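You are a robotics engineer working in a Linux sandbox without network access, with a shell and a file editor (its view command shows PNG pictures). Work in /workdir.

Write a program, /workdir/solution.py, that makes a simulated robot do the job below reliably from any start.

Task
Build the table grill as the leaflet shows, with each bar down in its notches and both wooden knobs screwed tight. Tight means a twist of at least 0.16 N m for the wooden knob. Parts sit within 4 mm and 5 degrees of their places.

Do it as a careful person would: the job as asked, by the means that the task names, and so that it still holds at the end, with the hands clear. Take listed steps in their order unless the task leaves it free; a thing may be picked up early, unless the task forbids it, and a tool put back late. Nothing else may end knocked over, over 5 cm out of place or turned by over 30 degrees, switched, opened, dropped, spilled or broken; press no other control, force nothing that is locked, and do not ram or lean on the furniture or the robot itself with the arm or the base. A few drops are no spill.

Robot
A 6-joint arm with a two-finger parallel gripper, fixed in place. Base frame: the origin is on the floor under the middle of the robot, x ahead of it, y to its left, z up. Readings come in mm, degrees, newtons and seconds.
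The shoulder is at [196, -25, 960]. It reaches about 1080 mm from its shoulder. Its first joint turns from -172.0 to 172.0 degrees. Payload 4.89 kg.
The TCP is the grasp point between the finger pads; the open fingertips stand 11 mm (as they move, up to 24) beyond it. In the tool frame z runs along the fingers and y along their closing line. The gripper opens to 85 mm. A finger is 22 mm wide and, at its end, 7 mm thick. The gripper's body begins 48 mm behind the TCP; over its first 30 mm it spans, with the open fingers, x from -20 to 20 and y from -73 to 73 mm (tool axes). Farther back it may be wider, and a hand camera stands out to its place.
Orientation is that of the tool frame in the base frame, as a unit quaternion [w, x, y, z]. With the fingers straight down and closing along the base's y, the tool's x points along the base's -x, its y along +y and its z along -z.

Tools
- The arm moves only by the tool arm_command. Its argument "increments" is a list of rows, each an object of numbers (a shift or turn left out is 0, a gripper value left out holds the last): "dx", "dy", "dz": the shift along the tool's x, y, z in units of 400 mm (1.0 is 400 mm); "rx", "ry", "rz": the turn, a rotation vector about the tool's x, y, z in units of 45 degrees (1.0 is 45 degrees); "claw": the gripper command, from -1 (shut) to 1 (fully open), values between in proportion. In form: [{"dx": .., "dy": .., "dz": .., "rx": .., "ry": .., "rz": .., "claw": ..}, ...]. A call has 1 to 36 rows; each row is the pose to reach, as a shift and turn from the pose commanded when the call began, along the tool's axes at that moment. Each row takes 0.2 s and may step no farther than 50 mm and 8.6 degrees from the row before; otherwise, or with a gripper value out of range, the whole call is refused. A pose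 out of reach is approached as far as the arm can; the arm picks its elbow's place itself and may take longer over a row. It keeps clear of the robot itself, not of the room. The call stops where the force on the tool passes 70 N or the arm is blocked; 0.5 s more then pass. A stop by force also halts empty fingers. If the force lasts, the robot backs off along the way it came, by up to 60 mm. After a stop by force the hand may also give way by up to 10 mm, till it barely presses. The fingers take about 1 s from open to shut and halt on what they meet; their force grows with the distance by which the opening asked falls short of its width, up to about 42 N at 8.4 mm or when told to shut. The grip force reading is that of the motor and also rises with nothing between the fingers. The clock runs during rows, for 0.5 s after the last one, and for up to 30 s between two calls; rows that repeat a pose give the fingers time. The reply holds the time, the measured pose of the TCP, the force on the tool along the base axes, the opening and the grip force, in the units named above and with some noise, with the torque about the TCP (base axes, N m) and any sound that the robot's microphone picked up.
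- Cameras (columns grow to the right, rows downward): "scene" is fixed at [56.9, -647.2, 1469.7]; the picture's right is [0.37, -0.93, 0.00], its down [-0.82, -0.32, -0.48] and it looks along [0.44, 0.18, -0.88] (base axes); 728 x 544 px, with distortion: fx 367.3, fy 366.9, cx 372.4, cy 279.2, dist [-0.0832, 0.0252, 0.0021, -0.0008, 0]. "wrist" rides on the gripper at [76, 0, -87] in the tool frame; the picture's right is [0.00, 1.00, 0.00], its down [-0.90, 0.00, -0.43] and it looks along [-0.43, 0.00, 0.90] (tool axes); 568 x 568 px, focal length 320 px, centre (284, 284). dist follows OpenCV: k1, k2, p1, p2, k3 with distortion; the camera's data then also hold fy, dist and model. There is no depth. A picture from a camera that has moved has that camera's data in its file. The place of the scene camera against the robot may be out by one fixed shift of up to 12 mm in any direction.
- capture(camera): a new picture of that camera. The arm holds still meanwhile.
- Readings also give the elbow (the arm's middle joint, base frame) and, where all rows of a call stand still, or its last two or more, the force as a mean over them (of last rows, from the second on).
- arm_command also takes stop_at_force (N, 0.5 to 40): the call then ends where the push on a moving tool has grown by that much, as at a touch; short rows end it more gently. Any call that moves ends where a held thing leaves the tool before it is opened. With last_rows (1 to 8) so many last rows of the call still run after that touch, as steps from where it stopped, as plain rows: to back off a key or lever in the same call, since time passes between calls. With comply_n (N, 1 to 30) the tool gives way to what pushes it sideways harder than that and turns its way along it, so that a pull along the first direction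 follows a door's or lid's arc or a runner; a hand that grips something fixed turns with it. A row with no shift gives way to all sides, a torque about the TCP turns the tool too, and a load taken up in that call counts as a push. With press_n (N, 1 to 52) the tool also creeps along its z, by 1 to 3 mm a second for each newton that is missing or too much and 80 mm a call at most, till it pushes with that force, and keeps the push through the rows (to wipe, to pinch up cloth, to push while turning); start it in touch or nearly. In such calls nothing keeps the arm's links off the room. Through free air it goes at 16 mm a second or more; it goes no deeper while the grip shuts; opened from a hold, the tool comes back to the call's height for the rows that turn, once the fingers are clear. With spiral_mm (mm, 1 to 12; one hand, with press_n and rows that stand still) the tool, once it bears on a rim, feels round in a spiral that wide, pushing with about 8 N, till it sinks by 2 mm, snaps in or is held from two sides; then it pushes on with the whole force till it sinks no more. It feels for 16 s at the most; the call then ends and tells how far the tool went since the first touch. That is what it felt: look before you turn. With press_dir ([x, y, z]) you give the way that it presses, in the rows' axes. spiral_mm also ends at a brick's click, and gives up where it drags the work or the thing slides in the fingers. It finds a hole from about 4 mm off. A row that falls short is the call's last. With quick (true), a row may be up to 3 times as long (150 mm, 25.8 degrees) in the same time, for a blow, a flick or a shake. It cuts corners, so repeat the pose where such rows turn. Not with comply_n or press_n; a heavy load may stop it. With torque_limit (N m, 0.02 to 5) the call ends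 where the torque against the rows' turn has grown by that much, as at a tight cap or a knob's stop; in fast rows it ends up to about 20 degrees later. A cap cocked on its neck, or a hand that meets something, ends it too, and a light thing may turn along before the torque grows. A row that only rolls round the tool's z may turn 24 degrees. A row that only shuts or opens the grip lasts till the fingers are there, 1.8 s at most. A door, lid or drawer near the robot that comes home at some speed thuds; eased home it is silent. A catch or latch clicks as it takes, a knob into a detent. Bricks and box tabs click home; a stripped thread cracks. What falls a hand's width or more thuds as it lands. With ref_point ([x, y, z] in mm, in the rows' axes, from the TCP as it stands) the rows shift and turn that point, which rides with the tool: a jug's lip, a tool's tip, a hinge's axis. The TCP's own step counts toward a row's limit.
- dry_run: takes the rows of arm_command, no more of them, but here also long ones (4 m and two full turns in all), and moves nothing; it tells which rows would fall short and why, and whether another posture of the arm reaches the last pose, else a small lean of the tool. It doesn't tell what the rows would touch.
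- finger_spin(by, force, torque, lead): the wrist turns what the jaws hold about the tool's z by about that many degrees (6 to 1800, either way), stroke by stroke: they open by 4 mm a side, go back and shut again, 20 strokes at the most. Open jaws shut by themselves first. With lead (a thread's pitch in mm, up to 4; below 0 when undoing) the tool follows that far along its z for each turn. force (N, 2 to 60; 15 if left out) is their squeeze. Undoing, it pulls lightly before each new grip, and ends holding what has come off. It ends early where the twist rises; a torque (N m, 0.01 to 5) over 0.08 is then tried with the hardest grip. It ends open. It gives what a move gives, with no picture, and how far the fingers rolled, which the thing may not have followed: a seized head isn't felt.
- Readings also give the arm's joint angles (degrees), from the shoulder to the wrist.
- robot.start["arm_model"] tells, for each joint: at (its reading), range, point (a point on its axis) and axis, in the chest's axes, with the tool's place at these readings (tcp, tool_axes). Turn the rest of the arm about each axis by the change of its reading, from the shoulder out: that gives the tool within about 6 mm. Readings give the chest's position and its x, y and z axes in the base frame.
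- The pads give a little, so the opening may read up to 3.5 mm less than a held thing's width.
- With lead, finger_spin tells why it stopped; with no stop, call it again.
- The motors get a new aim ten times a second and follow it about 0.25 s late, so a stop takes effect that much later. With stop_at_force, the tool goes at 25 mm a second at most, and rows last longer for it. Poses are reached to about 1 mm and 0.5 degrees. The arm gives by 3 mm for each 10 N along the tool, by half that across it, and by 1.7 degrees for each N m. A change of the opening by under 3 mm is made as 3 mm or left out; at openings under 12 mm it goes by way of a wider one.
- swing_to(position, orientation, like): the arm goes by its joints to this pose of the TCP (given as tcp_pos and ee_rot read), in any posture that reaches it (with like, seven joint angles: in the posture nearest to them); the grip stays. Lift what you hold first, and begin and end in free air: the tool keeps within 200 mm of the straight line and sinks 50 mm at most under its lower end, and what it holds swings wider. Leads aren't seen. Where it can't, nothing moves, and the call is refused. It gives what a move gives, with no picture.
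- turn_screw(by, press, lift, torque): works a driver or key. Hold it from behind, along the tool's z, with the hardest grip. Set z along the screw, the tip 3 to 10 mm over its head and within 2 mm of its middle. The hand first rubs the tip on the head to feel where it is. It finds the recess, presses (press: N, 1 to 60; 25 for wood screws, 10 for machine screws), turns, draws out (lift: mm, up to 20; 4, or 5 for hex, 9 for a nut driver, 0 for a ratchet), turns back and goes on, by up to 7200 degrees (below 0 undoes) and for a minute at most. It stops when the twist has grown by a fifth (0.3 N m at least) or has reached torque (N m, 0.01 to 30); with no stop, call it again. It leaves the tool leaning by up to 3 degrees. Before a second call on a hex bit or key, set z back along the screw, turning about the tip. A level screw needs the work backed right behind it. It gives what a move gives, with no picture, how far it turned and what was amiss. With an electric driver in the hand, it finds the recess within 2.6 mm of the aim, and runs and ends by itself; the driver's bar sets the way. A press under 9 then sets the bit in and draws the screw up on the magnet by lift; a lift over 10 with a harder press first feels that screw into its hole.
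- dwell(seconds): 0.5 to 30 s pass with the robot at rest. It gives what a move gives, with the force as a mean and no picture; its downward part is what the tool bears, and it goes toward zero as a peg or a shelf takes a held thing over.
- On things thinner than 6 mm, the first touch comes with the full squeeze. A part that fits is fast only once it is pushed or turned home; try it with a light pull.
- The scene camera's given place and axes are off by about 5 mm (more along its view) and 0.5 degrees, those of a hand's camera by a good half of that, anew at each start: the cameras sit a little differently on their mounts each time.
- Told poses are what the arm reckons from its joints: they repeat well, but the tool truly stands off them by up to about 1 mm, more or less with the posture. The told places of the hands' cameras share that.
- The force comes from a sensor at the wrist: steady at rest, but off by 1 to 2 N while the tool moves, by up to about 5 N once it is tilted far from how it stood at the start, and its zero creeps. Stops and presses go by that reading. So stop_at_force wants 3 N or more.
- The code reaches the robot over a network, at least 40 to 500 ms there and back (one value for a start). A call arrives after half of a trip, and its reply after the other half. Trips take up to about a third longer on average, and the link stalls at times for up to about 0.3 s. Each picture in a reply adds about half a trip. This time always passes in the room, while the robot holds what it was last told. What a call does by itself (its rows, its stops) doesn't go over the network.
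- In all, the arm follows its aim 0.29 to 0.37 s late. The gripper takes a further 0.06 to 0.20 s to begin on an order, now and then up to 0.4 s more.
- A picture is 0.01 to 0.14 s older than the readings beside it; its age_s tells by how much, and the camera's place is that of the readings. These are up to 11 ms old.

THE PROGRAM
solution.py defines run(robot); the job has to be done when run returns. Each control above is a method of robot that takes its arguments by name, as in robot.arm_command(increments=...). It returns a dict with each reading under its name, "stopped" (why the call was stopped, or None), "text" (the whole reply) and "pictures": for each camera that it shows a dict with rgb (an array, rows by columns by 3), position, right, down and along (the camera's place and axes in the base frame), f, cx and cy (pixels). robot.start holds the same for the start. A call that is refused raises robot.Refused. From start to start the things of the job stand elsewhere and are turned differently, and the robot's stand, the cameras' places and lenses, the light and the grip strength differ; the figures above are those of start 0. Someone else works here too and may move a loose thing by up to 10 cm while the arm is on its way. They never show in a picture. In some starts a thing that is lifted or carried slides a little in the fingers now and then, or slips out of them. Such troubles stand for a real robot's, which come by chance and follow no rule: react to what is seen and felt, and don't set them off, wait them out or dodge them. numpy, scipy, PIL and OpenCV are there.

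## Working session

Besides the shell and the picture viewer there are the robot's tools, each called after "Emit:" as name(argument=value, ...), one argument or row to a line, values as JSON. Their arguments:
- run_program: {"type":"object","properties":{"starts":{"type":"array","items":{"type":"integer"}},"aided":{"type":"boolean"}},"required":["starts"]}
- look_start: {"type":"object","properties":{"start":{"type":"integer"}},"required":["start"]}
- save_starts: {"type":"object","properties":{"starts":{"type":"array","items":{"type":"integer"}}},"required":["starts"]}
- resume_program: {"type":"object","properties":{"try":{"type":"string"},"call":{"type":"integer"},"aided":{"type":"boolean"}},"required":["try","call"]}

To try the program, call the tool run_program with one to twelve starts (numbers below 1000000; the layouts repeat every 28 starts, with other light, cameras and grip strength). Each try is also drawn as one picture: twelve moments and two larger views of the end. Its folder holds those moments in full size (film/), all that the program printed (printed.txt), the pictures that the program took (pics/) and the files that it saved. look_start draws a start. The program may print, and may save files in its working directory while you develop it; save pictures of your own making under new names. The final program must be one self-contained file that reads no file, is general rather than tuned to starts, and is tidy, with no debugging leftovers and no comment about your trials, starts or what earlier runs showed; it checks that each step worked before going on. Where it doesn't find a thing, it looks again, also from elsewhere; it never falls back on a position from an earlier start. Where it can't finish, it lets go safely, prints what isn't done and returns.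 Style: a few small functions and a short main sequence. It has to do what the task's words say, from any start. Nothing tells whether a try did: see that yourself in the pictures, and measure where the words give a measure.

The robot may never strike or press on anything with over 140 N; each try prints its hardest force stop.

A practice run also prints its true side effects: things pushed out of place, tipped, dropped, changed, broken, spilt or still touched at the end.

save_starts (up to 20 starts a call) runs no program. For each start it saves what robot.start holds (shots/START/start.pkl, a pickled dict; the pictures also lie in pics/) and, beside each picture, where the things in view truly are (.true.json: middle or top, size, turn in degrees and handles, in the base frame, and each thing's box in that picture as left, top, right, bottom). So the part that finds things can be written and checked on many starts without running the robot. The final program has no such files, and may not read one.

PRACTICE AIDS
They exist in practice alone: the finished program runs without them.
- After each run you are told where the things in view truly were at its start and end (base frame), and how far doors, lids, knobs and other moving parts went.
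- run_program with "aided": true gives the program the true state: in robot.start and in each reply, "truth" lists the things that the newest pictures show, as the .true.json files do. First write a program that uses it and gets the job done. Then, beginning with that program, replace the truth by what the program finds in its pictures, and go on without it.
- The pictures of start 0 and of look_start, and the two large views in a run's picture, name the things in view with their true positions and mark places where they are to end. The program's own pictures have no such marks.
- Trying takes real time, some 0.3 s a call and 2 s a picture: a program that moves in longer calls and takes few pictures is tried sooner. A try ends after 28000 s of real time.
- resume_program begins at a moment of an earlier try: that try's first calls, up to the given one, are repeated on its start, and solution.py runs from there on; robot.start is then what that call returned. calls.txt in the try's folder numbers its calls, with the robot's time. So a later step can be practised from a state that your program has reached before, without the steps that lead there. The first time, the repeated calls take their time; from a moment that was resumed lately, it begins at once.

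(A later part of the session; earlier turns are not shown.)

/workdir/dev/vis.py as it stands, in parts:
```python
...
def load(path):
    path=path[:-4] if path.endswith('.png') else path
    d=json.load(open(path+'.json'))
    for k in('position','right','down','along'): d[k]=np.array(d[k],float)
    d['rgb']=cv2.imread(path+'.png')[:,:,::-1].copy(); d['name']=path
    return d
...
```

```bash
cd /workdir; cat dev/truth.py dev/vis.py dev/tile.py dev/fit2.py dev/fit3.py dev/reach.py; ls shots/0 shots/0/pics runs/012_start10 runs/012_start10/*/; cat runs/012_start10/printed.txt | head -60
```

```text
import json
ab={'grill firebox':'FB','ash pan':'pan','coal grate':'grate','notched comb':'comb','grill bar':'bar','drip cup':'cup','fat gutter':'gut','wooden knob':'knob','comb stand':'stand'}
for s in range(28):
    t=json.load(open(f'shots/{s}/pics/000_scene.true.json'))['things']
    out=[];nb=0
    for x in t:
        if x['name']=='grill bar':
            nb+=1
            if nb not in(1,6): continue
        if x['name']=='comb stand': continue
        out.append(f"{ab.get(x['name'],x['name'])}({x['centre'][0]:.0f},{x['centre'][1]:.0f},{x['yaw']:.0f}{'' if x['tilt'] in (0,) else ',t%d'%x['tilt']})")
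    print(s,' '.join(out))
import collections
c=collections.Counter()
for s in range(28):
    for x in json.load(open(f'shots/{s}/pics/000_scene.true.json'))['things']:
        c[(x['name'],tuple(x['size']),tuple(x['foot_top_z']),tuple(x.keys()))]+=1
for k,v in c.items(): print(k[:3],v)
import numpy as np, cv2, json, glob
def load(path):
    path=path[:-4] if path.endswith('.png') else path
    d=json.load(open(path+'.json'))
    for k in('position','right','down','along'): d[k]=np.array(d[k],float)
    d['rgb']=cv2.imread(path+'.png')[:,:,::-1].copy(); d['name']=path
    return d
def proj(c,P):
    q=(np.asarray(P,float)-c['position'])@np.array([c['right'],c['down'],c['along']]).T
    return q[...,:2]/q[...,2:]*c['f']+[c['cx'],c['cy']]
def plane(c,o,u,v,ur,vr,res=0.2,grid=10,gamma=0.6):
    U,V=np.meshgrid(np.arange(ur[0],ur[1],res),np.arange(vr[1],vr[0],-res))
    P=np.array(o)+U[...,None]*np.array(u)+V[...,None]*np.array(v)
    m=proj(c,P).astype(np.float32)
    im=cv2.remap(c['rgb'][:,:,::-1].copy(),m[...,0]-.5,m[...,1]-.5,cv2.INTER_CUBIC)
    im=(255*(im/255.)**gamma).astype(np.uint8)
    ov=im.copy()
    for a in np.arange(np.ceil(ur[0]/grid)*grid,ur[1],grid):
        x=int(round((a-ur[0])/res)); cv2.line(ov,(x,0),(x,im.shape[0]),(255,255,0),1)
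    for a in np.arange(np.ceil(vr[0]/grid)*grid,vr[1],grid):
        y=int(round((vr[1]-a)/res)); cv2.line(ov,(0,y),(im.shape[1],y),(255,255,0),1)
    im=cv2.addWeighted(im,.75,ov,.25,0)
    for a in np.arange(np.ceil(ur[0]/grid)*grid,ur[1],grid):
        x=int(round((a-ur[0])/res)); cv2.putText(im,'%d'%a,(x+1,10),0,.35,(0,255,255),1)
    for a in np.arange(np.ceil(vr[0]/grid)*grid,vr[1],grid):
        y=int(round((vr[1]-a)/res)); cv2.putText(im,'%d'%a,(0,y-1),0,.35,(0,255,255),1)
    return im
def stack(ims,cols):
    h=max(i.shape[0] for i in ims);w=max(i.shape[1] for i in ims)
    ims=[np.pad(i,((0,h-i.shape[0]+3),(0,w-i.shape[1]+3),(0,0))) for i in ims]
    while len(ims)%cols: ims.append(np.zeros_like(ims[0]))
    return np.vstack([np.hstack(ims[i:i+cols]) for i in range(0,len(ims),cols)])
import sys,cv2,numpy as np
out,cols,scale=sys.argv[1],int(sys.argv[2]),float(sys.argv[3])
ims=[]
for f in sys.argv[4:]:
    im=cv2.imread(f); im=cv2.resize(im,None,fx=scale,fy=scale,interpolation=cv2.INTER_CUBIC if scale>1 else cv2.INTER_AREA)
    cv2.putText(im,f.split('/')[-1][:-4],(4,16),0,0.5,(0,255,255),1); ims.append(im)
h=max(i.shape[0] for i in ims);w=max(i.shape[1] for i in ims)
ims=[np.pad(i,((0,h-i.shape[0]),(0,w-i.shape[1]),(0,0))) for i in ims]
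while len(ims)%cols: ims.append(np.zeros_like(ims[0]))
cv2.imwrite(out,np.vstack([np.hstack(ims[i:i+cols]) for i in range(0,len(ims),cols)]))
from fitdims import *
V=views_of('runs/007_start10')
par,poses,mount=pickle.load(open('dev/fb10.pkl','rb'))
par.update(r0=20.3,r1=23.3,rz0=21,rz=24,rz1=35.2,sw=2.8,cw=1.5,sr=4)
par,fb,mount=bundle(V[1:16],'firebox',poses,mount,par,['r0','r1','rz0','rz1','ry','sw','cw','ch','sz','sx'],[0,1,5],True,(1,1,1,1,1,1,.8,.8))
out={'firebox':(par,fb)}
def do(name,vs,poses,fixed=(),dof=[0,1,5]):
    p0=getattr(models,'P_'+name)
    p,poses,_=bundle([V[i] for i in vs],name,poses,mount,p0,[k for k in p0 if k not in fixed],dof,False,(2,2,2,1.5,1.5,1.5,1,1,1,1,.8,.8))
    out[name]=(p,poses); return Shape(getattr(models,name)(NS(**p)),2),poses
ims=[]
def show(sp,vs,sc=2):
    for i in vs: ims.append(draw(V[i],[(sp[0],T) for T in sp[1]],sc)[:480,:640])
show(do('comb',[16,17,18,19,6,13,14],[frame((530,166.5,756),-83),frame((568,171,756),-83)]),[17],1.6)
show(do('bar',[20,21,22,23,24],[frame((755-1.2*k,-220.5-38*k,780),-92) for k in np.arange(6)-2.5]),[22],1.8)
show(do('gutter',[25,26,27],[frame((553,-233.5,750),87)]),[26],1.6)
show(do('cup',[28,29],[frame((560,-18.5,750))],dof=[0,1]),[29],4)
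show(do('pan',[34,35,36],[frame((618,436.5,750),122)]),[35],1.2)
show(do('grate',[37,38,39],[frame((834,425.5,750),-76)]),[37,38],1.8)
T=frame((619,-128.5,766),63)@frame(pitch=-90)@frame((0,0,-22.5))
show(do('knob',[30,31,32,33,21,22],[T],dof=[0,1,5]),[31,32],4)
pickle.dump((out,mount),open('dev/all10.pkl','wb'))
cv2.imwrite('dev/t.png',vis.stack(ims,3))
from fitdims import *
V=views_of('runs/007_start10')
out,mount=pickle.load(open('dev/all10.pkl','rb'))
def do(name,vs,poses,fixed=(),dof=[0,1,5]):
    p0=getattr(models,'P_'+name)
    p,poses,_=bundle([V[i] for i in vs],name,poses,mount,p0,[k for k in p0 if k not in fixed],dof,False,(2,2,2,1.5,1.5,1.5,1,1,1,1,.8,.8))
    out[name]=(p,poses); return Shape(getattr(models,name)(NS(**p)),2),poses
ims=[]
def show(sp,vs,sc=2):
    for i in vs: ims.append(draw(V[i],[(sp[0],T) for T in sp[1]],sc)[:400,:500])
show(do('pan',[34,35,36],out['pan'][1],['t']),[35],1.6)
show(do('grate',[37,38,39],out['grate'][1]),[37],1.8)
T=frame((619,-128,766),63)@frame(pitch=-90)@frame((0,0,-22.5))
show(do('knob',[30,31,32,33,21,22],[T],dof=[0,1,2,3,4,5]),[31,33],3.5)
print(out['knob'][1][0])
for i,k in ((24,5),):
    T=out['bar'][1][k]; v=V[i]; v.pose=v.told@mount
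    c=dict(position=v.pose[:3,3],right=v.pose[:3,0],down=v.pose[:3,1],along=v.pose[:3,2],f=v.f,cx=284,cy=284,rgb=v.rgb)
    im=vis.plane(c,T[:3,3],T[:3,1],T[:3,2],(-100,100),(-10,30),0.1,5)
cv2.imwrite('dev/t.png',vis.stack([vis.stack(ims,4),im],1))
import json,numpy as np,cv2,sys
sys.path.insert(0,'dev')
from core import *
ims=[]
for s in range(28):
    t=json.load(open(f'shots/{s}/pics/000_scene.true.json'))['things']
    d=lambda p: np.hypot(p[0]-60,p[1])
    fb=[x for x in t if x['name']=='grill firebox'][0]
    T=frame(fb['centre'],fb['yaw'])@frame((0,24.5,0))
    g=lambda n:[x for x in t if x['name']==n]
    gr=g('coal grate')[0]; rad=np.degrees(np.arctan2(gr['centre'][1],gr['centre'][0]-60))
    print(s,'studs %d %d'%tuple(d(apply(T,(x,0,0))) for x in(-158,158)),'combs %d %d'%tuple(d(apply(T,(0,y,0))) for y in(-50,50)),'cupring %d'%d(apply(T,(0,-96,0))),
     '| grate %d rel %d'%(d(gr['centre']),(gr['yaw']-rad+180)%180-90),'pan %d'%d(g('ash pan')[0]['centre']),'bar %d'%max(d(x['centre']) for x in g('grill bar')),'knob',[int(d(x['centre'])) for x in g('wooden knob')],'cup',[int(d(x['centre'])) for x in g('drip cup')])
    im=np.full((330,210,3),255,np.uint8)
    px=lambda P:np.int32([[ (p[0]-400)/4,(720-p[1])/4] for p in P])
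    for x in t:
        if x['name']=='grill firebox':
            for b in(((-118,118),(-70,70)),((-172,172),(-14,14)),((100,117),(-112,-70)),((-100,-117),(-112,-70)),((-23,23),(-119,-70))):
                cv2.fillConvexPoly(im,cv2.convexHull(px(apply(T,box(*b,(0,))))),(0,0,200))
        else:
            sx,sy=x['size'][:2] if x['tilt']==0 else (45,32)
            cv2.polylines(im,[cv2.convexHull(px(apply(frame(x['centre'],x['yaw']),box((-sx/2,sx/2),(-sy/2,sy/2),(0,)))))],True,(0,0,0))
    cv2.circle(im,tuple(px([(60,0)])[0]),903//4,(0,160,0)); cv2.putText(im,str(s),(3,15),0,.5,(255,0,0)); im[:,-1]=0; ims.append(im)
cv2.imwrite('dev/t.png',np.vstack([np.hstack(ims[i:i+7]) for i in range(0,28,7)]))
runs/012_start10:
calls.txt
film
film.png
pics
printed.txt
solution.py

runs/012_start10/film/:
00_0s.png
01_7s.png
02_14s.png
03_19s.png
04_24s.png
05_30s.png
06_69s.png
07_100s.png
08_170s.png
09_221s.png
10_233s.png
11_243s.png

runs/012_start10/pics/:
041_wrist.json
041_wrist.png
044_wrist.json
044_wrist.png
047_wrist.json
047_wrist.png
049_wrist.json
049_wrist.png
057_wrist.json
057_wrist.png
059_wrist.json
059_wrist.png
061_wrist.json
061_wrist.png
064_wrist.json
064_wrist.png

shots/0:
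pics
start.pkl

shots/0/pics:
000_scene.json
000_scene.png
000_scene.true.json
000_wrist.json
000_wrist.png
000_wrist.true.json
100.6  at [754.1 -57.4 869. ] err [0.  0.1 0.2] [-0.34 -0.34  0.57] F[-0.6, 0.2, -0.1] M[-0.01, -0.09, -0.01] op 47.3 g 0.0 
     > mean force: [-0.73, 0.29, -0.12]
169.7 spin at [753.7 -57.7 866.7] err [-0.4 -0.3 -2.3] [   0.55    0.22 -169.44] F[-0.2, -0.1, 0.0] M[0.01, -0.04, -0.01] op 47.3 g 0.0 
     > mean force: [-0.33, 0.03, -0.15]
     > fingers rolled: 1070.0
     > strokes: 7
     truth grill firebox [730.0, 101.0, 793.0] -90.0 0 [750.0, 836.0] {}
     truth wooden knob [907.0, -313.0, 766.0] 136.0 90 [750.0, 782.0] {}
     truth wooden knob [754.0, -58.0, 841.0] 70.0 0 [818.0, 863.0] {}
{'stopped': None, 'time': 169.7, 'tcp_pos': [753.7, -57.7, 866.7], 'ee_rot': [-0.004, 0.995, 0.097, 0.0], 'wrist_force': [-0.2, -0.1, 0.0], 'mean force': [-0.33, 0.03, -0.15], 'moment': [0.01, -0.04, -0.01], 'opening': 47.3, 'gripper_force': 0.0, 'joint angles': [-16.0, 35.2, 0.0, 85.2, 120.3, 89.5, 152.9], 'elbow': [296.8, -61.0, 1307.0], 'chest position': [-0.0, -0.1, 960.0], 'chest axes': [[1.0, 0.0, 0.0], [0.0, 1.0, 0.0], [0.0, 0.0, 1.0]], 'fingers rolled': 1070.0, 'strokes': 7}
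220.6 spin at [754.  -58.  866.6] err [ 0.3 -0.3 -0.1] [-0.22 -0.76 63.75] F[-0.1, 0.2, 0.2] M[-0.04, -0.01, 0.01] op 46.4 g 0.1 the twist at the wrist rose to the torque asked for
     > mean force: [-0.32, 0.29, -0.06]
     > fingers rolled: 483.0
     > strokes: 5
     > stopped: the twist at the wrist rose to the torque asked for
     truth grill firebox [730.0, 101.0, 793.0] -90.0 0 [750.0, 836.0] {}
     truth wooden knob [907.0, -313.0, 766.0] 136.0 90 [750.0, 782.0] {}
     truth wooden knob [754.0, -58.0, 839.0] -108.0 0 [816.0, 861.0] {}
{'stopped': 'the twist at the wrist rose to the torque asked for', 'time': 220.6, 'tcp_pos': [754.0, -58.0, 866.6], 'ee_rot': [-0.001, 0.794, 0.608, 0.004], 'wrist_force': [-0.1, 0.2, 0.2], 'mean force': [-0.32, 0.29, -0.06], 'moment': [-0.04, -0.01, 0.01], 'opening': 46.4, 'gripper_force': 0.1, 'joint angles': [-16.0, 35.1, 0.0, 85.4, 120.8, 89.6, 89.1], 'elbow': [296.9, -61.0, 1307.9], 'chest position': [-0.0, -0.1, 960.0], 'chest axes': [[1.0, 0.0, 0.0], [0.0, 1.0, 0.0], [0.0, 0.0, 1.0]], 'fingers rolled': 483.0, 'strokes': 5}
222.2 grip 0 at [754.  -58.  866.8] err [0.  0.  0.2] [-0.09 -0.07 -0.  ] F[-0.3, 0.2, 0.4] M[-0.05, -0.04, 0.0] op 31.9 g 30.7 
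     > mean force: [-0.24, 0.16, 0.22]
223.2 tight at [754.1 -57.9 866.8] err [0.1 0.1 0.2] [-0.1  -0.12 18.85] F[-0.3, 0.6, -0.2] M[-0.03, -0.06, -0.31] op 31.9 g 30.8 stopped in row 3: the torque grew by the amount asked; the commanded pose is now the measured one
     > stopped in row 3: the torque grew by the amount asked; the commanded pose is now the measured one
     truth grill firebox [730.0, 101.0, 793.0] -90.0 0 [750.0, 836.0] {}
     truth wooden knob [907.0, -313.0, 766.0] 136.0 90 [750.0, 782.0] {}
     truth wooden knob [754.0, -58.0, 839.0] -107.0 0 [816.0, 861.0] {}
224.7 tight at [754.1 -57.8 866.7] err [ 0.   0.1 -0.1] [-0.1  -0.12 17.96] F[-0.2, 0.2, 0.0] M[0.02, -0.03, -0.31] op 31.9 g 31.1 stopped in row 4: the torque grew by the amount asked; the commanded pose is now the measured one
     > stopped in row 4: the torque grew by the amount asked; the commanded pose is now the measured one
     truth grill firebox [730.0, 101.0, 793.0] -90.0 0 [750.0, 836.0] {}
     truth wooden knob [907.0, -313.0, 766.0] 136.0 90 [750.0, 782.0] {}
     truth wooden knob [754.0, -58.0, 839.0] -108.0 0 [816.0, 861.0] {}
226.3 grip 50 at [754.1 -57.8 866.8] err [-0.   0.   0.1] [-0.   -0.    0.64] F[-0.3, 0.2, -0.1] M[-0.02, -0.05, -0.01] op 50.4 g 0.0 
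     > mean force: [-0.37, 0.22, -0.04]
227.5  at [753.4 -57.7 946.7] err [-0.7  0.1  0. ] [-0.09 -0.07  0.64] F[-0.7, 0.2, -0.1] M[-0.03, -0.1, -0.01] op 50.4 g 0.0 
230.4  at [719.6  17.8 919.6] err [ 33.55 -83.27  28.6 ] [-0.44 -0.27 84.63] F[-0.2, 0.7, -0.2] M[-0.11, -0.04, -0.01] op 24.4 g 0.2 
     > out of reach, approached as far as the arm can: row 11 (row 11: joint 6 at its end (1 is at the shoulder); short by 8.0 mm and 7.0 degrees)
232.0  at [720.   17.6 869.6] err [ 33.95 -83.47  28.6 ] [-0.36 -0.18 84.75] F[-0.6, 0.5, -0.2] M[-0.07, -0.08, 0.01] op 24.4 g 0.0 
233.4 grip 0 at [720.   17.5 869.6] err [ 33.95 -83.57  28.6 ] [-0.09 -0.62 84.75] F[-0.8, 1.1, 0.2] M[-0.15, -0.11, 0.01] op 0.0 g 25.2 
     > mean force: [-0.78, 0.95, -0.02]
235.0 drag at [721.2  30.3 869.4] err [  5.15 -70.77  28.4 ] [-0.09 -0.62 85.2 ] F[-0.4, 0.2, -0.2] M[-0.05, -0.06, 0.0] op 0.0 g 25.2 
     > out of reach, approached as far as the arm can: row 4 (row 4: joint 6 at its end (1 is at the shoulder); short by 7.0 mm and 1.0 degrees)
     truth grill firebox [730.0, 101.0, 793.0] -90.0 0 [750.0, 836.0] {}
237.0 drag at [712.2  44.  869.6] err [-33.85 -77.07  28.6 ] [ 0.36 -1.07 86.12] F[0.0, -0.3, 0.1] M[0.05, 0.0, -0.01] op 0.0 g 25.1 
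     > out of reach, approached as far as the arm can: row 5 (row 5: joint 6 at its end (1 is at the shoulder); short by 6.0 mm and 1.0 degrees)
     truth grill firebox [730.0, 101.0, 793.0] -90.0 0 [750.0, 836.0] {}
239.8 turn at [712.3  44.  869.6] err [-33.75 -77.07  28.6 ] [ 0.51 -0.95 86.37] F[0.0, 0.5, 0.5] M[-0.07, 0.0, -0.01] op 0.0 g 24.7 
     truth grill firebox [730.0, 101.0, 793.0] -90.0 0 [750.0, 836.0] {}
241.6 grip 25 at [712.3  43.9 869.6] err [-33.75 -77.17  28.6 ] [ 0.51 -0.95 86.37] F[0.2, 0.7, 0.1] M[-0.09, 0.02, -0.01] op 24.9 g 0.2 
     > mean force: [0.09, 0.69, 0.27]
242.8  at [710.9  43.1 949.8] err [-35.15 -77.97  28.8 ] [ 0.35 -1.14 86.37] F[0.0, 0.6, 0.1] M[-0.09, 0.01, -0.01] op 24.9 g 0.0 
     truth grill firebox [730.0, 101.0, 793.0] -90.0 0 [750.0, 836.0] {}
```

```bash
cd /workdir; cat shots/0/pics/*scene.true.json | head -c 5000; python3 -c "
import pickle
d=pickle.load(open('shots/0/start.pkl','rb'))
for k,v in d.items():
    if k not in('pictures',): print(k,v)
"
```

```text
{"time_s": 0.0, "things": [{"name": "grill firebox", "centre": [802.0, -349.0, 793.0], "size": [344.0, 189.0, 86.0], "yaw": -122.0, "tilt": 0, "foot_top_z": [750.0, 836.0], "box": [316, 88, 427, 176]}, {"name": "ash pan", "centre": [959.0, -25.0, 759.0], "size": [200.0, 129.0, 19.0], "yaw": -107.0, "tilt": 0, "foot_top_z": [750.0, 769.0], "box": [255, 66, 330, 114]}, {"name": "coal grate", "centre": [1116.0, -149.0, 760.0], "size": [226.0, 130.0, 21.0], "yaw": 52.0, "tilt": 0, "foot_top_z": [750.0, 771.0], "box": [316, 50, 383, 95]}, {"name": "notched comb", "centre": [638.0, -214.0, 781.0], "size": [252.0, 4.0, 51.0], "yaw": -142.0, "tilt": 0, "foot_top_z": [756.0, 807.0], "box": [287, 130, 308, 207]}, {"name": "notched comb", "centre": [662.0, -244.0, 781.0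], "size": [252.0, 4.0, 51.0], "yaw": -142.0, "tilt": 0, "foot_top_z": [756.0, 807.0], "box": [301, 127, 323, 203]}, {"name": "grill bar", "centre": [654.0, -610.0, 791.0], "size": [24.0, 190.0, 23.0], "yaw": -135.0, "tilt": 0, "foot_top_z": [780.0, 803.0], "box": [410, 185, 486, 219]}, {"name": "grill bar", "centre": [627.0, -637.0, 791.0], "size": [24.0, 190.0, 23.0], "yaw": -135.0, "tilt": 0, "foot_top_z": [780.0, 803.0], "box": [418, 196, 494, 231]}, {"name": "grill bar", "centre": [601.0, -664.0, 791.0], "size": [24.0, 190.0, 23.0], "yaw": -135.0, "tilt": 0, "foot_top_z": [780.0, 803.0], "box": [426, 208, 504, 244]}, {"name": "grill bar", "centre": [574.0, -691.0, 791.0], "size": [24.0, 190.0, 23.0], "yaw": -135.0, "tilt": 0, "foot_top_z": [780.0, 803.0], "box": [434, 220, 512, 257]}, {"name": "grill bar", "centre": [547.0, -718.0, 791.0], "size": [24.0, 190.0, 23.0], "yaw": -135.0, "tilt": 0, "foot_top_z": [780.0, 803.0], "box": [442, 232, 522, 271]}, {"name": "grill bar", "centre": [520.0, -745.0, 791.0], "size": [24.0, 190.0, 23.0], "yaw": -135.0, "tilt": 0, "foot_top_z": [780.0, 803.0], "box": [450, 246, 532, 286]}, {"name": "drip cup", "centre": [506.0, -425.0, 765.0], "size": [36.0, 36.0, 31.0], "yaw": -46.0, "tilt": 0, "foot_top_z": [750.0, 781.0], "box": [344, 223, 360, 243]}, {"name": "fat gutter", "centre": [399.0, -425.0, 759.0], "size": [227.0, 22.0, 19.0], "yaw": -139.0, "tilt": 0, "foot_top_z": [750.0, 769.0], "box": [315, 229, 354, 320]}, {"name": "wooden knob", "centre": [501.0, -311.0, 766.0], "size": [32.0, 32.0, 45.0], "yaw": 128.0, "tilt": 90, "foot_top_z": [750.0, 782.0], "box": [297, 212, 317, 227]}, {"name": "wooden knob", "centre": [417.0, -604.0, 766.0], "size": [32.0, 32.0, 45.0], "yaw": -41.0, "tilt": 90, "foot_top_z": [750.0, 782.0], "box":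 [401, 282, 424, 301]}]}stopped None
text time: 0.0
tcp_pos: [95.5, -552.8, 1119.1]
ee_rot: [0.0, 0.0, 1.0, 0.0]
wrist_force: [0.0, 0.0, 0.0]
moment: [0.0, 0.0, 0.0]
opening: 85.2
gripper_force: 0.1
joint angles: [-100.3, 6.2, 0.0, 86.9, 93.2, 90.0, -100.3]
elbow: [58.9, -46.0, 1382.9]
chest position: [-0.2, -0.1, 960.0]
chest axes: [[1.0, 0.0, 0.0], [0.0, 1.0, 0.0], [0.0, 0.0, 1.0]]
time 0.0
tcp_pos [95.5, -552.8, 1119.1]
ee_rot [0.0, 0.0, 1.0, 0.0]
wrist_force [0.0, 0.0, 0.0]
moment [0.0, 0.0, 0.0]
opening 85.2
gripper_force 0.1
joint angles [-100.3, 6.2, 0.0, 86.9, 93.2, 90.0, -100.3]
elbow [58.9, -46.0, 1382.9]
chest position [-0.2, -0.1, 960.0]
chest axes [[1.0, 0.0, 0.0], [0.0, 1.0, 0.0], [0.0, 0.0, 1.0]]
arm_model {'at': [-100.31, 6.2, 0.0, 86.93, 93.17, 90.03, -100.29], 'range': [[-170.0, 170.0], [-95.0, 112.0], [0.0, 0.0], [2.0, 164.0], [-66.0, 273.0], [-170.0, 170.0], [-175.0, 175.0]], 'point': [[60.0, 0.0, 0.0], [195.8, -24.7, 0.0], [195.8, -24.7, 0.0], [58.7, -46.4, 422.5], [-11.4, -431.5, 401.1], [113.6, -454.3, 401.1], [95.6, -552.7, 301.1]], 'axis': [[0.0, 0.0, 1.0], [0.9839, -0.179, 0.0], [0.0, 0.0, 0.0], [0.9839, -0.179, 0.0], [-0.9839, 0.179, 0.0], [0.179, 0.9839, -0.0006], [-0.0007, -0.0005, -1.0]], 'slides': [False, False, False, False, False, False, False], 'tcp': [95.5, -552.8, 159.1], 'tool_axes': [[-1.0, 0.0003, 0.0007], [0.0003, 1.0, -0.0005], [-0.0007, -0.0005, -1.0]]}
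```

View /workdir/dev/m0.png

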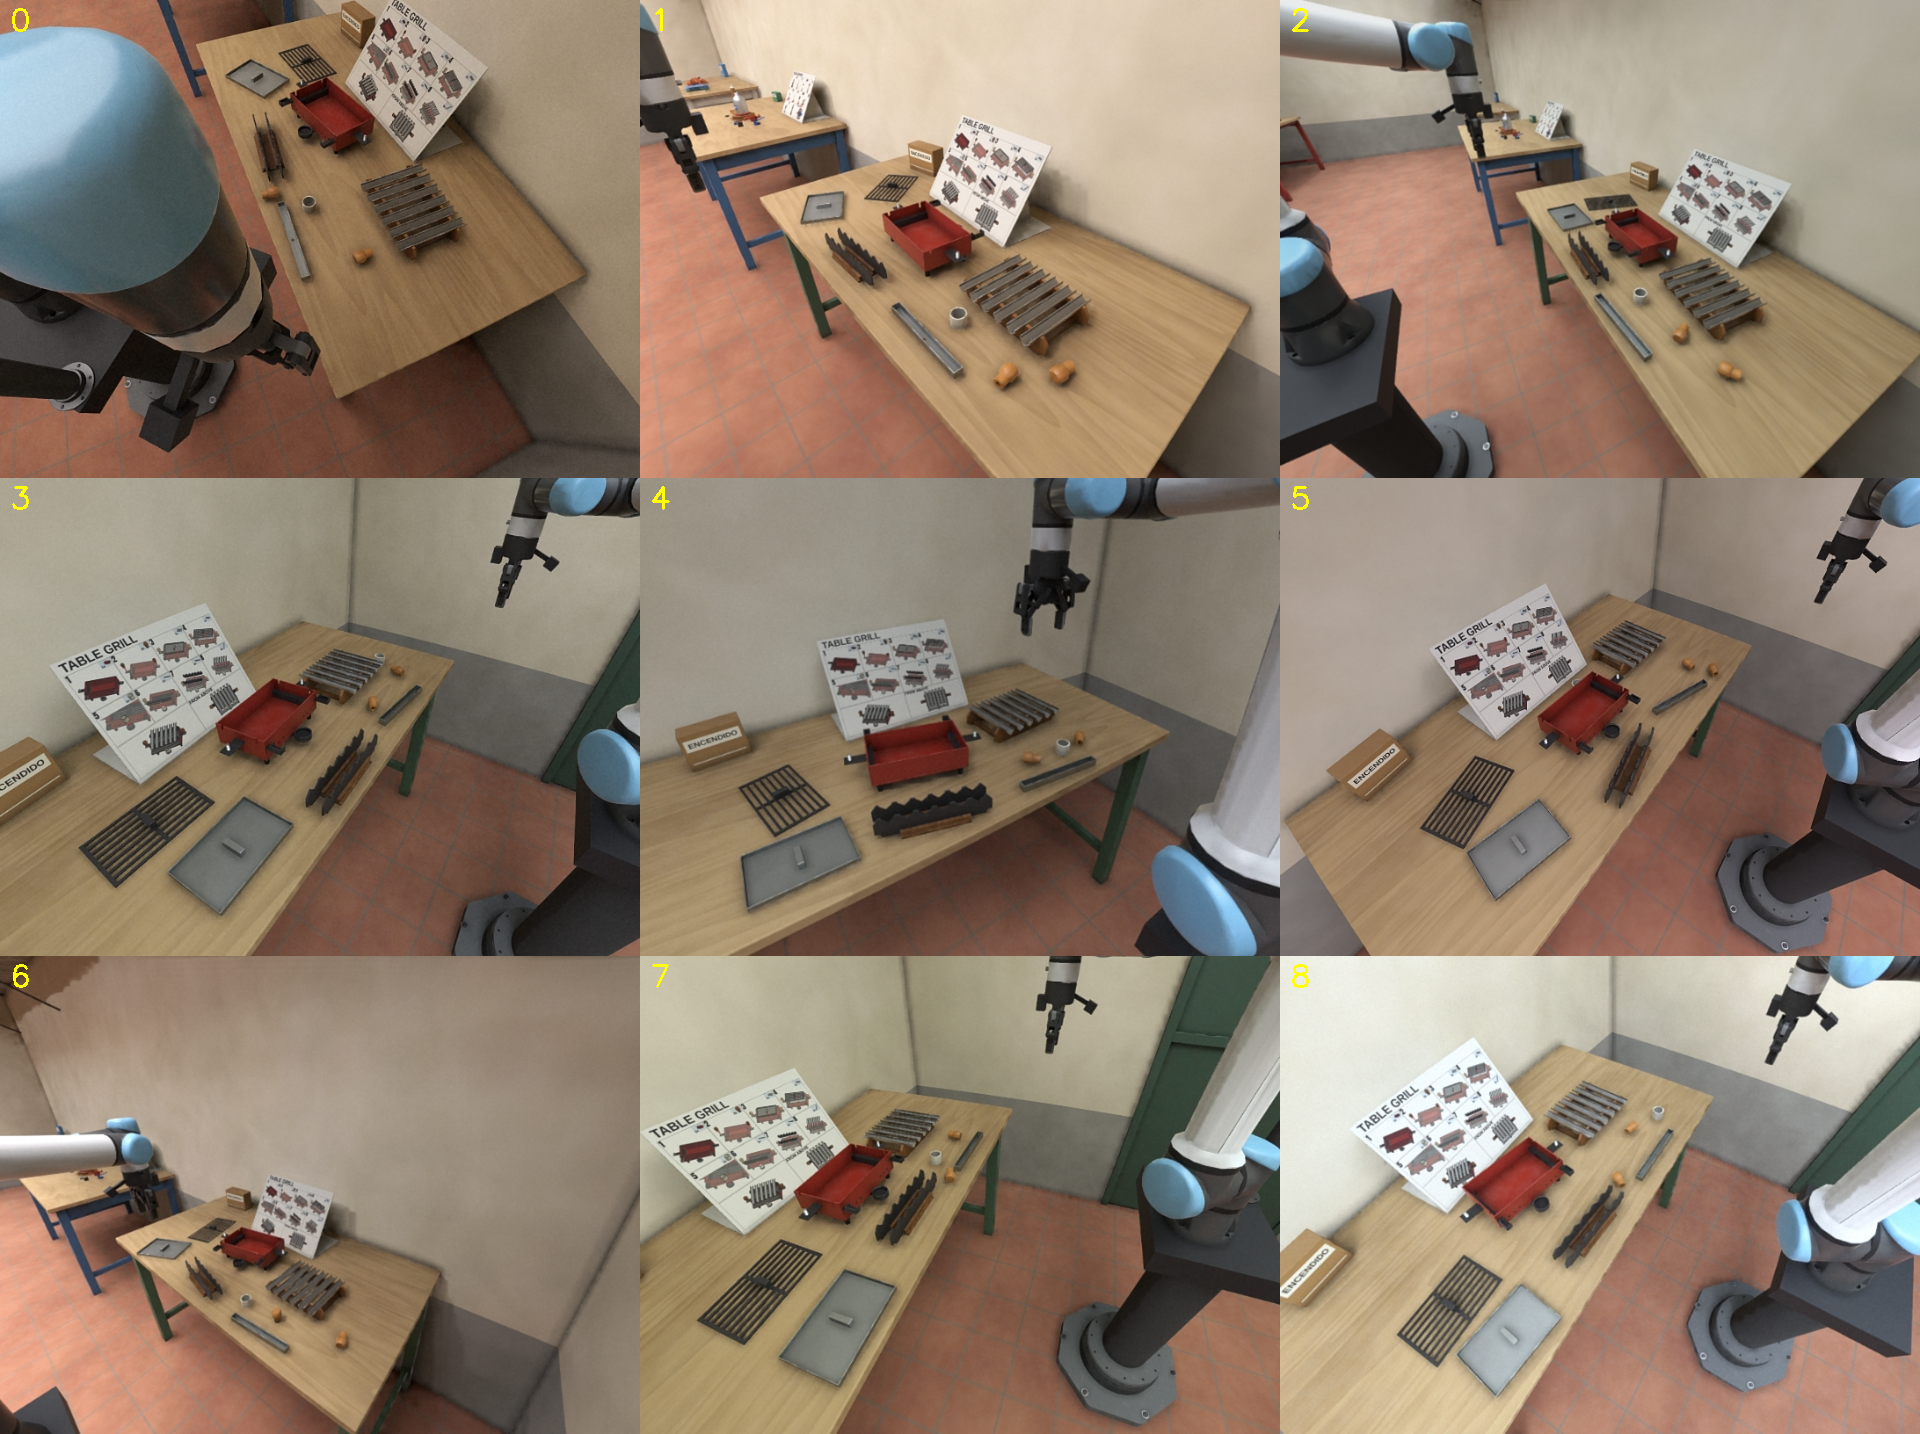

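```bash
cd /workdir; ls runs/005_start4/pics | head -30; python3 dev/reach.py; cp dev/t.png dev/layouts.png; python3 dev/truth.py | head -28
```

```text
000_scene.json
000_scene.png
000_wrist.json
000_wrist.png
004_wrist.json
004_wrist.png
006_wrist.json
006_wrist.png
008_wrist.json
008_wrist.png
011_wrist.json
011_wrist.png
013_wrist.json
013_wrist.png
015_wrist.json
015_wrist.png
018_wrist.json
018_wrist.png
020_wrist.json
020_wrist.png
0 studs 876 840 combs 794 893 cupring 749 | grate 1066 rel -29 pan 899 bar 875 knob [539, 701] cup [616]
1 studs 784 833 combs 843 744 cupring 888 | grate 1051 rel -79 pan 834 bar 896 knob [866, 762] cup [718]
2 studs 869 851 combs 796 895 cupring 750 | grate 1025 rel 51 pan 800 bar 932 knob [791, 873] cup [724]
3 studs 865 837 combs 786 886 cupring 741 | grate 982 rel -32 pan 800 bar 845 knob [742, 655] cup [835]
4 studs 652 818 combs 765 681 cupring 806 | grate 936 rel 69 pan 768 bar 780 knob [545, 579] cup [552]
5 studs 834 751 combs 730 826 cupring 686 | grate 1010 rel -19 pan 863 bar 878 knob [588, 657] cup [871]
6 studs 846 827 combs 772 872 cupring 726 | grate 999 rel 71 pan 824 bar 783 knob [615, 738] cup [589]
7 studs 922 872 combs 834 933 cupring 789 | grate 990 rel -27 pan 812 bar 926 knob [749, 639] cup [719]
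8 studs 908 786 combs 789 881 cupring 747 | grate 919 rel -34 pan 777 bar 843 knob [580, 674] cup [670]
9 studs 882 783 combs 771 866 cupring 728 | grate 983 rel -43 pan 777 bar 844 knob [703, 835] cup [601]
10 studs 741 697 combs 653 752 cupring 607 | grate 883 rel -14 pan 708 bar 760 knob [902, 573] cup [500]
11 studs 851 796 combs 759 858 cupring 714 | grate 984 rel -55 pan 819 bar 863 knob [873] cup [703]
12 studs 765 689 combs 662 759 cupring 618 | grate 966 rel 33 pan 807 bar 809 knob [631, 635] cup [811]
13 studs 810 728 combs 706 802 cupring 662 | grate 991 rel -31 pan 719 bar 844 knob [745, 632] cup [638]
14 studs 894 879 combs 823 922 cupring 777 | grate 1055 rel 45 pan 840 bar 860 knob [669, 711] cup [641]
15 studs 751 732 combs 674 774 cupring 629 | grate 909 rel -38 pan 714 bar 836 knob [917, 558] cup []
16 studs 939 908 combs 860 960 cupring 814 | grate 1023 rel 86 pan 820 bar 885 knob [651, 696] cup [627]
17 studs 906 831 combs 806 903 cupring 762 | grate 1041 rel -8 pan 800 bar 936 knob [732, 774] cup [745]
18 studs 990 879 combs 876 970 cupring 834 | grate 1035 rel 2 pan 831 bar 897 knob [721, 742] cup [707]
19 studs 783 754 combs 702 802 cupring 657 | grate 924 rel 88 pan 792 bar 834 knob [541, 893] cup [701]
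20 studs 729 720 combs 657 757 cupring 611 | grate 840 rel 1 pan 638 bar 838 knob [813, 522] cup [585]
21 studs 802 694 combs 687 780 cupring 644 | grate 1002 rel -2 pan 839 bar 775 knob [548, 603] cup [800]
22 studs 933 798 combs 809 899 cupring 768 | grate 1059 rel 38 pan 865 bar 783 knob [587, 869] cup [599]
23 studs 902 866 combs 820 920 cupring 775 | grate 1011 rel 37 pan 818 bar 870 knob [615, 658] cup [690]
24 studs 920 851 combs 823 921 cupring 779 | grate 1059 rel -48 pan 873 bar 917 knob [743, 753] cup [706]
25 studs 808 736 combs 708 805 cupring 664 | grate 935 rel -39 pan 774 bar 814 knob [669, 493] cup [552]
26 studs 830 888 combs 894 796 cupring 939 | grate 1014 rel 22 pan 741 bar 864 knob [709, 681] cup [651]
27 studs 863 727 combs 738 827 cupring 697 | grate 970 rel -33 pan 770 bar 811 knob [846, 643] cup [692]
0 FB(802,-349,-122) pan(959,-25,-107) grate(1116,-149,52) comb(638,-214,-142) comb(662,-244,-142) bar(654,-610,-135) bar(520,-745,-135) cup(506,-425,-46) gut(399,-425,-139) knob(501,-311,128,t90) knob(417,-604,-41,t90)
1 FB(877,42,84) pan(736,490,63) grate(1000,471,-143) comb(652,114,-88) comb(690,115,-88) bar(880,-195,-93) bar(870,-385,-93) cup(741,-229,-104) gut(659,-217,88) knob(796,-458,-7,t90) knob(713,-394,-172,t90)
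2 FB(880,50,-90) pan(772,366,90) grate(995,420,-14) comb(685,45,-94) comb(723,43,-94) bar(931,-174,-94) bar(919,-363,-94) cup(762,-178,147) gut(669,-231,-87) knob(780,-328,27,t90) knob(804,-458,-60,t90)
3 FB(859,146,-85) pan(721,452,-89) grate(902,507,-91) comb(621,182,-89) comb(659,183,-89) bar(856,-82,-89) bar(861,-272,-89) cup(812,-364,44) gut(639,-153,-96) knob(727,-326,-14,t90) knob(708,-98,115,t90)
4 FB(771,219,76) pan(607,540,-89) grate(823,543,-165) comb(546,277,-105) comb(583,267,-105) bar(792,-33,-85) bar(808,-222,-85) cup(594,-140,176) gut(524,-59,84) knob(604,-38,-138,t90) knob(599,-213,131,t90) bar rack(800,-127,-85)
5 FB(789,195,-91) pan(704,575,78) grate(896,568,-75) comb(597,247,-77) comb(634,255,-77) bar(908,-69,-93) bar(899,-259,-93) cup(926,99,86) gut(629,-63,-108) knob(596,-244,130,t90) knob(680,-219,161,t90)
6 FB(832,201,-79) pan(642,584,-65) grate(886,563,16) comb(603,231,-100) comb(641,224,-100) bar(810,-35,-90) bar(810,-225,-90) cup(649,7,149) gut(590,-120,-86) knob(662,-130,-108) knob(713,-345,19,t90)
7 FB(908,142,-90) pan(724,469,-89) grate(936,462,-90) comb(723,153,-90) comb(761,154,-90) bar(945,-85,-90) bar(945,-275,-90) cup(775,-80,-85) gut(693,-169,-90) knob(772,-235,-2,t90) knob(699,-13,-67,t90)
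8 FB(846,207,-99) pan(637,521,-96) grate(800,545,-88) comb(608,203,-94) comb(646,201,-94) bar(877,-57,-93) bar(867,-247,-93) cup(667,-284,149) gut(595,-120,-90) knob(640,31,141,t90) knob(712,-174,82,t90)
9 FB(838,168,-97) pan(661,493,-86) grate(893,523,79) comb(572,142,-88) comb(610,143,-88) bar(822,-82,-78) bar(861,-268,-78) cup(661,24,1) gut(586,-179,-86) knob(682,-328,108,t90) knob(802,-384,-2,t90)
10 FB(731,100,-90) pan(618,436,122) grate(834,425,-76) comb(530,166,-83) comb(568,170,-83) bar(758,-126,-92) bar(752,-316,-92) cup(560,-19,-170) gut(553,-234,87) knob(907,-313,136,t90) knob(619,-129,63,t90)
11 FB(829,157,-89) pan(698,515,-85) grate(915,489,64) comb(652,55,-79) comb(689,62,-79) bar(919,-91,-105) bar(868,-274,-105) cup(736,-193,169) gut(629,-209,93) knob(855,-361,-159,t90)
12 FB(715,209,-87) pan(603,598,102) grate(864,537,157) comb(522,154,-87) comb(560,155,-87) bar(840,-72,-94) bar(826,-262,-94) cup(863,119,139) gut(527,-126,-83) knob(683,-105,-37,t90) knob(654,-226,-126,t90)
13 FB(787,74,-100) pan(641,425,82) grate(960,416,-97) comb(544,107,-105) comb(580,97,-105) bar(833,-179,-94) bar(820,-368,-94) cup(672,-182,74) gut(525,-162,-92) knob(687,-403,-89,t90) knob(639,-255,-26,t90)
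14 FB(887,190,-80) pan(732,504,-77) grate(974,528,-14) comb(660,186,-104) comb(696,176,-104) bar(869,-99,-90) bar(870,-289,-90) cup(701,-34,-123) gut(636,-230,-99) knob(705,-181,69,t90) knob(711,-288,166,t90)
15 FB(759,44,-90) pan(671,370,-76) grate(889,375,76) comb(582,104,-81) comb(620,111,-81) bar(818,-191,-94) bar(805,-380,-94) gut(669,-290,-84) knob(855,-458,141,t90) knob(588,-183,99,t90)
16 FB(930,167,-85) pan(741,457,-90) grate(960,488,25) comb(735,158,-76) comb(771,167,-76) bar(908,-82,-92) bar(903,-272,-92) cup(675,-125,-34) gut(1003,-403,-3) knob(709,-55,-152,t90) knob(713,-241,-135,t90)
17 FB(883,119,-96) pan(738,426,-81) grate(996,457,-72) comb(689,87,-92) comb(727,86,-92) bar(927,-121,-85) bar(943,-311,-85) cup(791,-148,-78) gut(667,-181,79) knob(752,-239,-160,t90) knob(739,-373,55,t90)
18 FB(946,160,-101) pan(726,498,-85) grate(955,520,123) comb(697,145,-106) comb(733,135,-106) bar(918,-74,-90) bar(918,-264,-90) cup(766,-53,-84) gut(677,-126,-87) knob(771,-125,-54,t90) knob(765,-234,87,t90)
19 FB(780,109,-87) pan(633,548,86) grate(876,435,-153) comb(577,107,-84) comb(614,112,-84) bar(824,-130,-88) bar(831,-320,-88) cup(670,-346,-159) gut(606,-283,86) knob(596,-79,-156,t90) knob(834,-446,132,t90)
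20 FB(741,56,-87) pan(587,361,81) grate(809,382,-61) comb(537,-7,-79) comb(574,1,-79) bar(791,-175,-83) bar(815,-364,-83) cup(614,-188,-165) gut(630,-344,-70) knob(699,-503,90,t90) knob(553,-174,109,t90)
21 FB(728,243,-91) pan(620,626,72) grate(883,572,-58) comb(543,308,-95) comb(581,304,-95) bar(833,-65,-111) bar(765,-243,-111) cup(860,33,-88) gut(535,-127,-92) knob(597,-111,-23,t90) knob(629,-202,-51,t90)
22 FB(854,249,-99) pan(649,634,98) grate(910,633,165) comb(604,239,-102) comb(641,231,-102) bar(806,9,-85) bar(822,-181,-85) cup(659,29,-18) gut(592,-94,-92) knob(645,-49,-88) knob(874,-307,8,t90) bar rack(814,-86,-85)
23 FB(891,160,-86) pan(710,498,-88) grate(926,523,-21) comb(646,178,-84) comb(684,182,-84) bar(878,-105,-90) bar(879,-295,-90) cup(687,-290,167) gut(749,-294,-89) knob(662,-130,118,t90) knob(716,-53,-176,t90)
24 FB(895,152,-93) pan(753,531,-115) grate(988,511,-110) comb(712,252,-95) comb(750,248,-95) bar(900,-92,-80) bar(934,-279,-80) cup(762,-78,-98) gut(693,-106,-88) knob(754,-268,25,t90) knob(737,-331,84,t90)
25 FB(762,212,-87) pan(627,527,111) grate(822,542,-94) comb(539,245,-80) comb(577,251,-80) bar(854,-61,-96) bar(835,-250,-96) cup(611,35,175) gut(598,-124,-108) knob(662,-292,21,t90) knob(551,45,66,t90)
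26 FB(912,174,91) pan(676,412,76) grate(913,549,145) comb(653,115,-74) comb(689,125,-74) bar(839,-100,-79) bar(875,-287,-79) cup(696,-140,106) gut(615,-208,-90) knob(769,18,-81,t90) knob(690,-261,21,t90) bar rack(857,-194,-79)
27 FB(805,154,-105) pan(644,502,-111) grate(872,532,-90) comb(593,92,-95) comb(631,89,-95) bar(803,-113,-87) bar(813,-302,-87) cup(667,-333,38) gut(585,-216,-87) knob(820,-372,-168,t90) knob(667,-215,74,t90)
```

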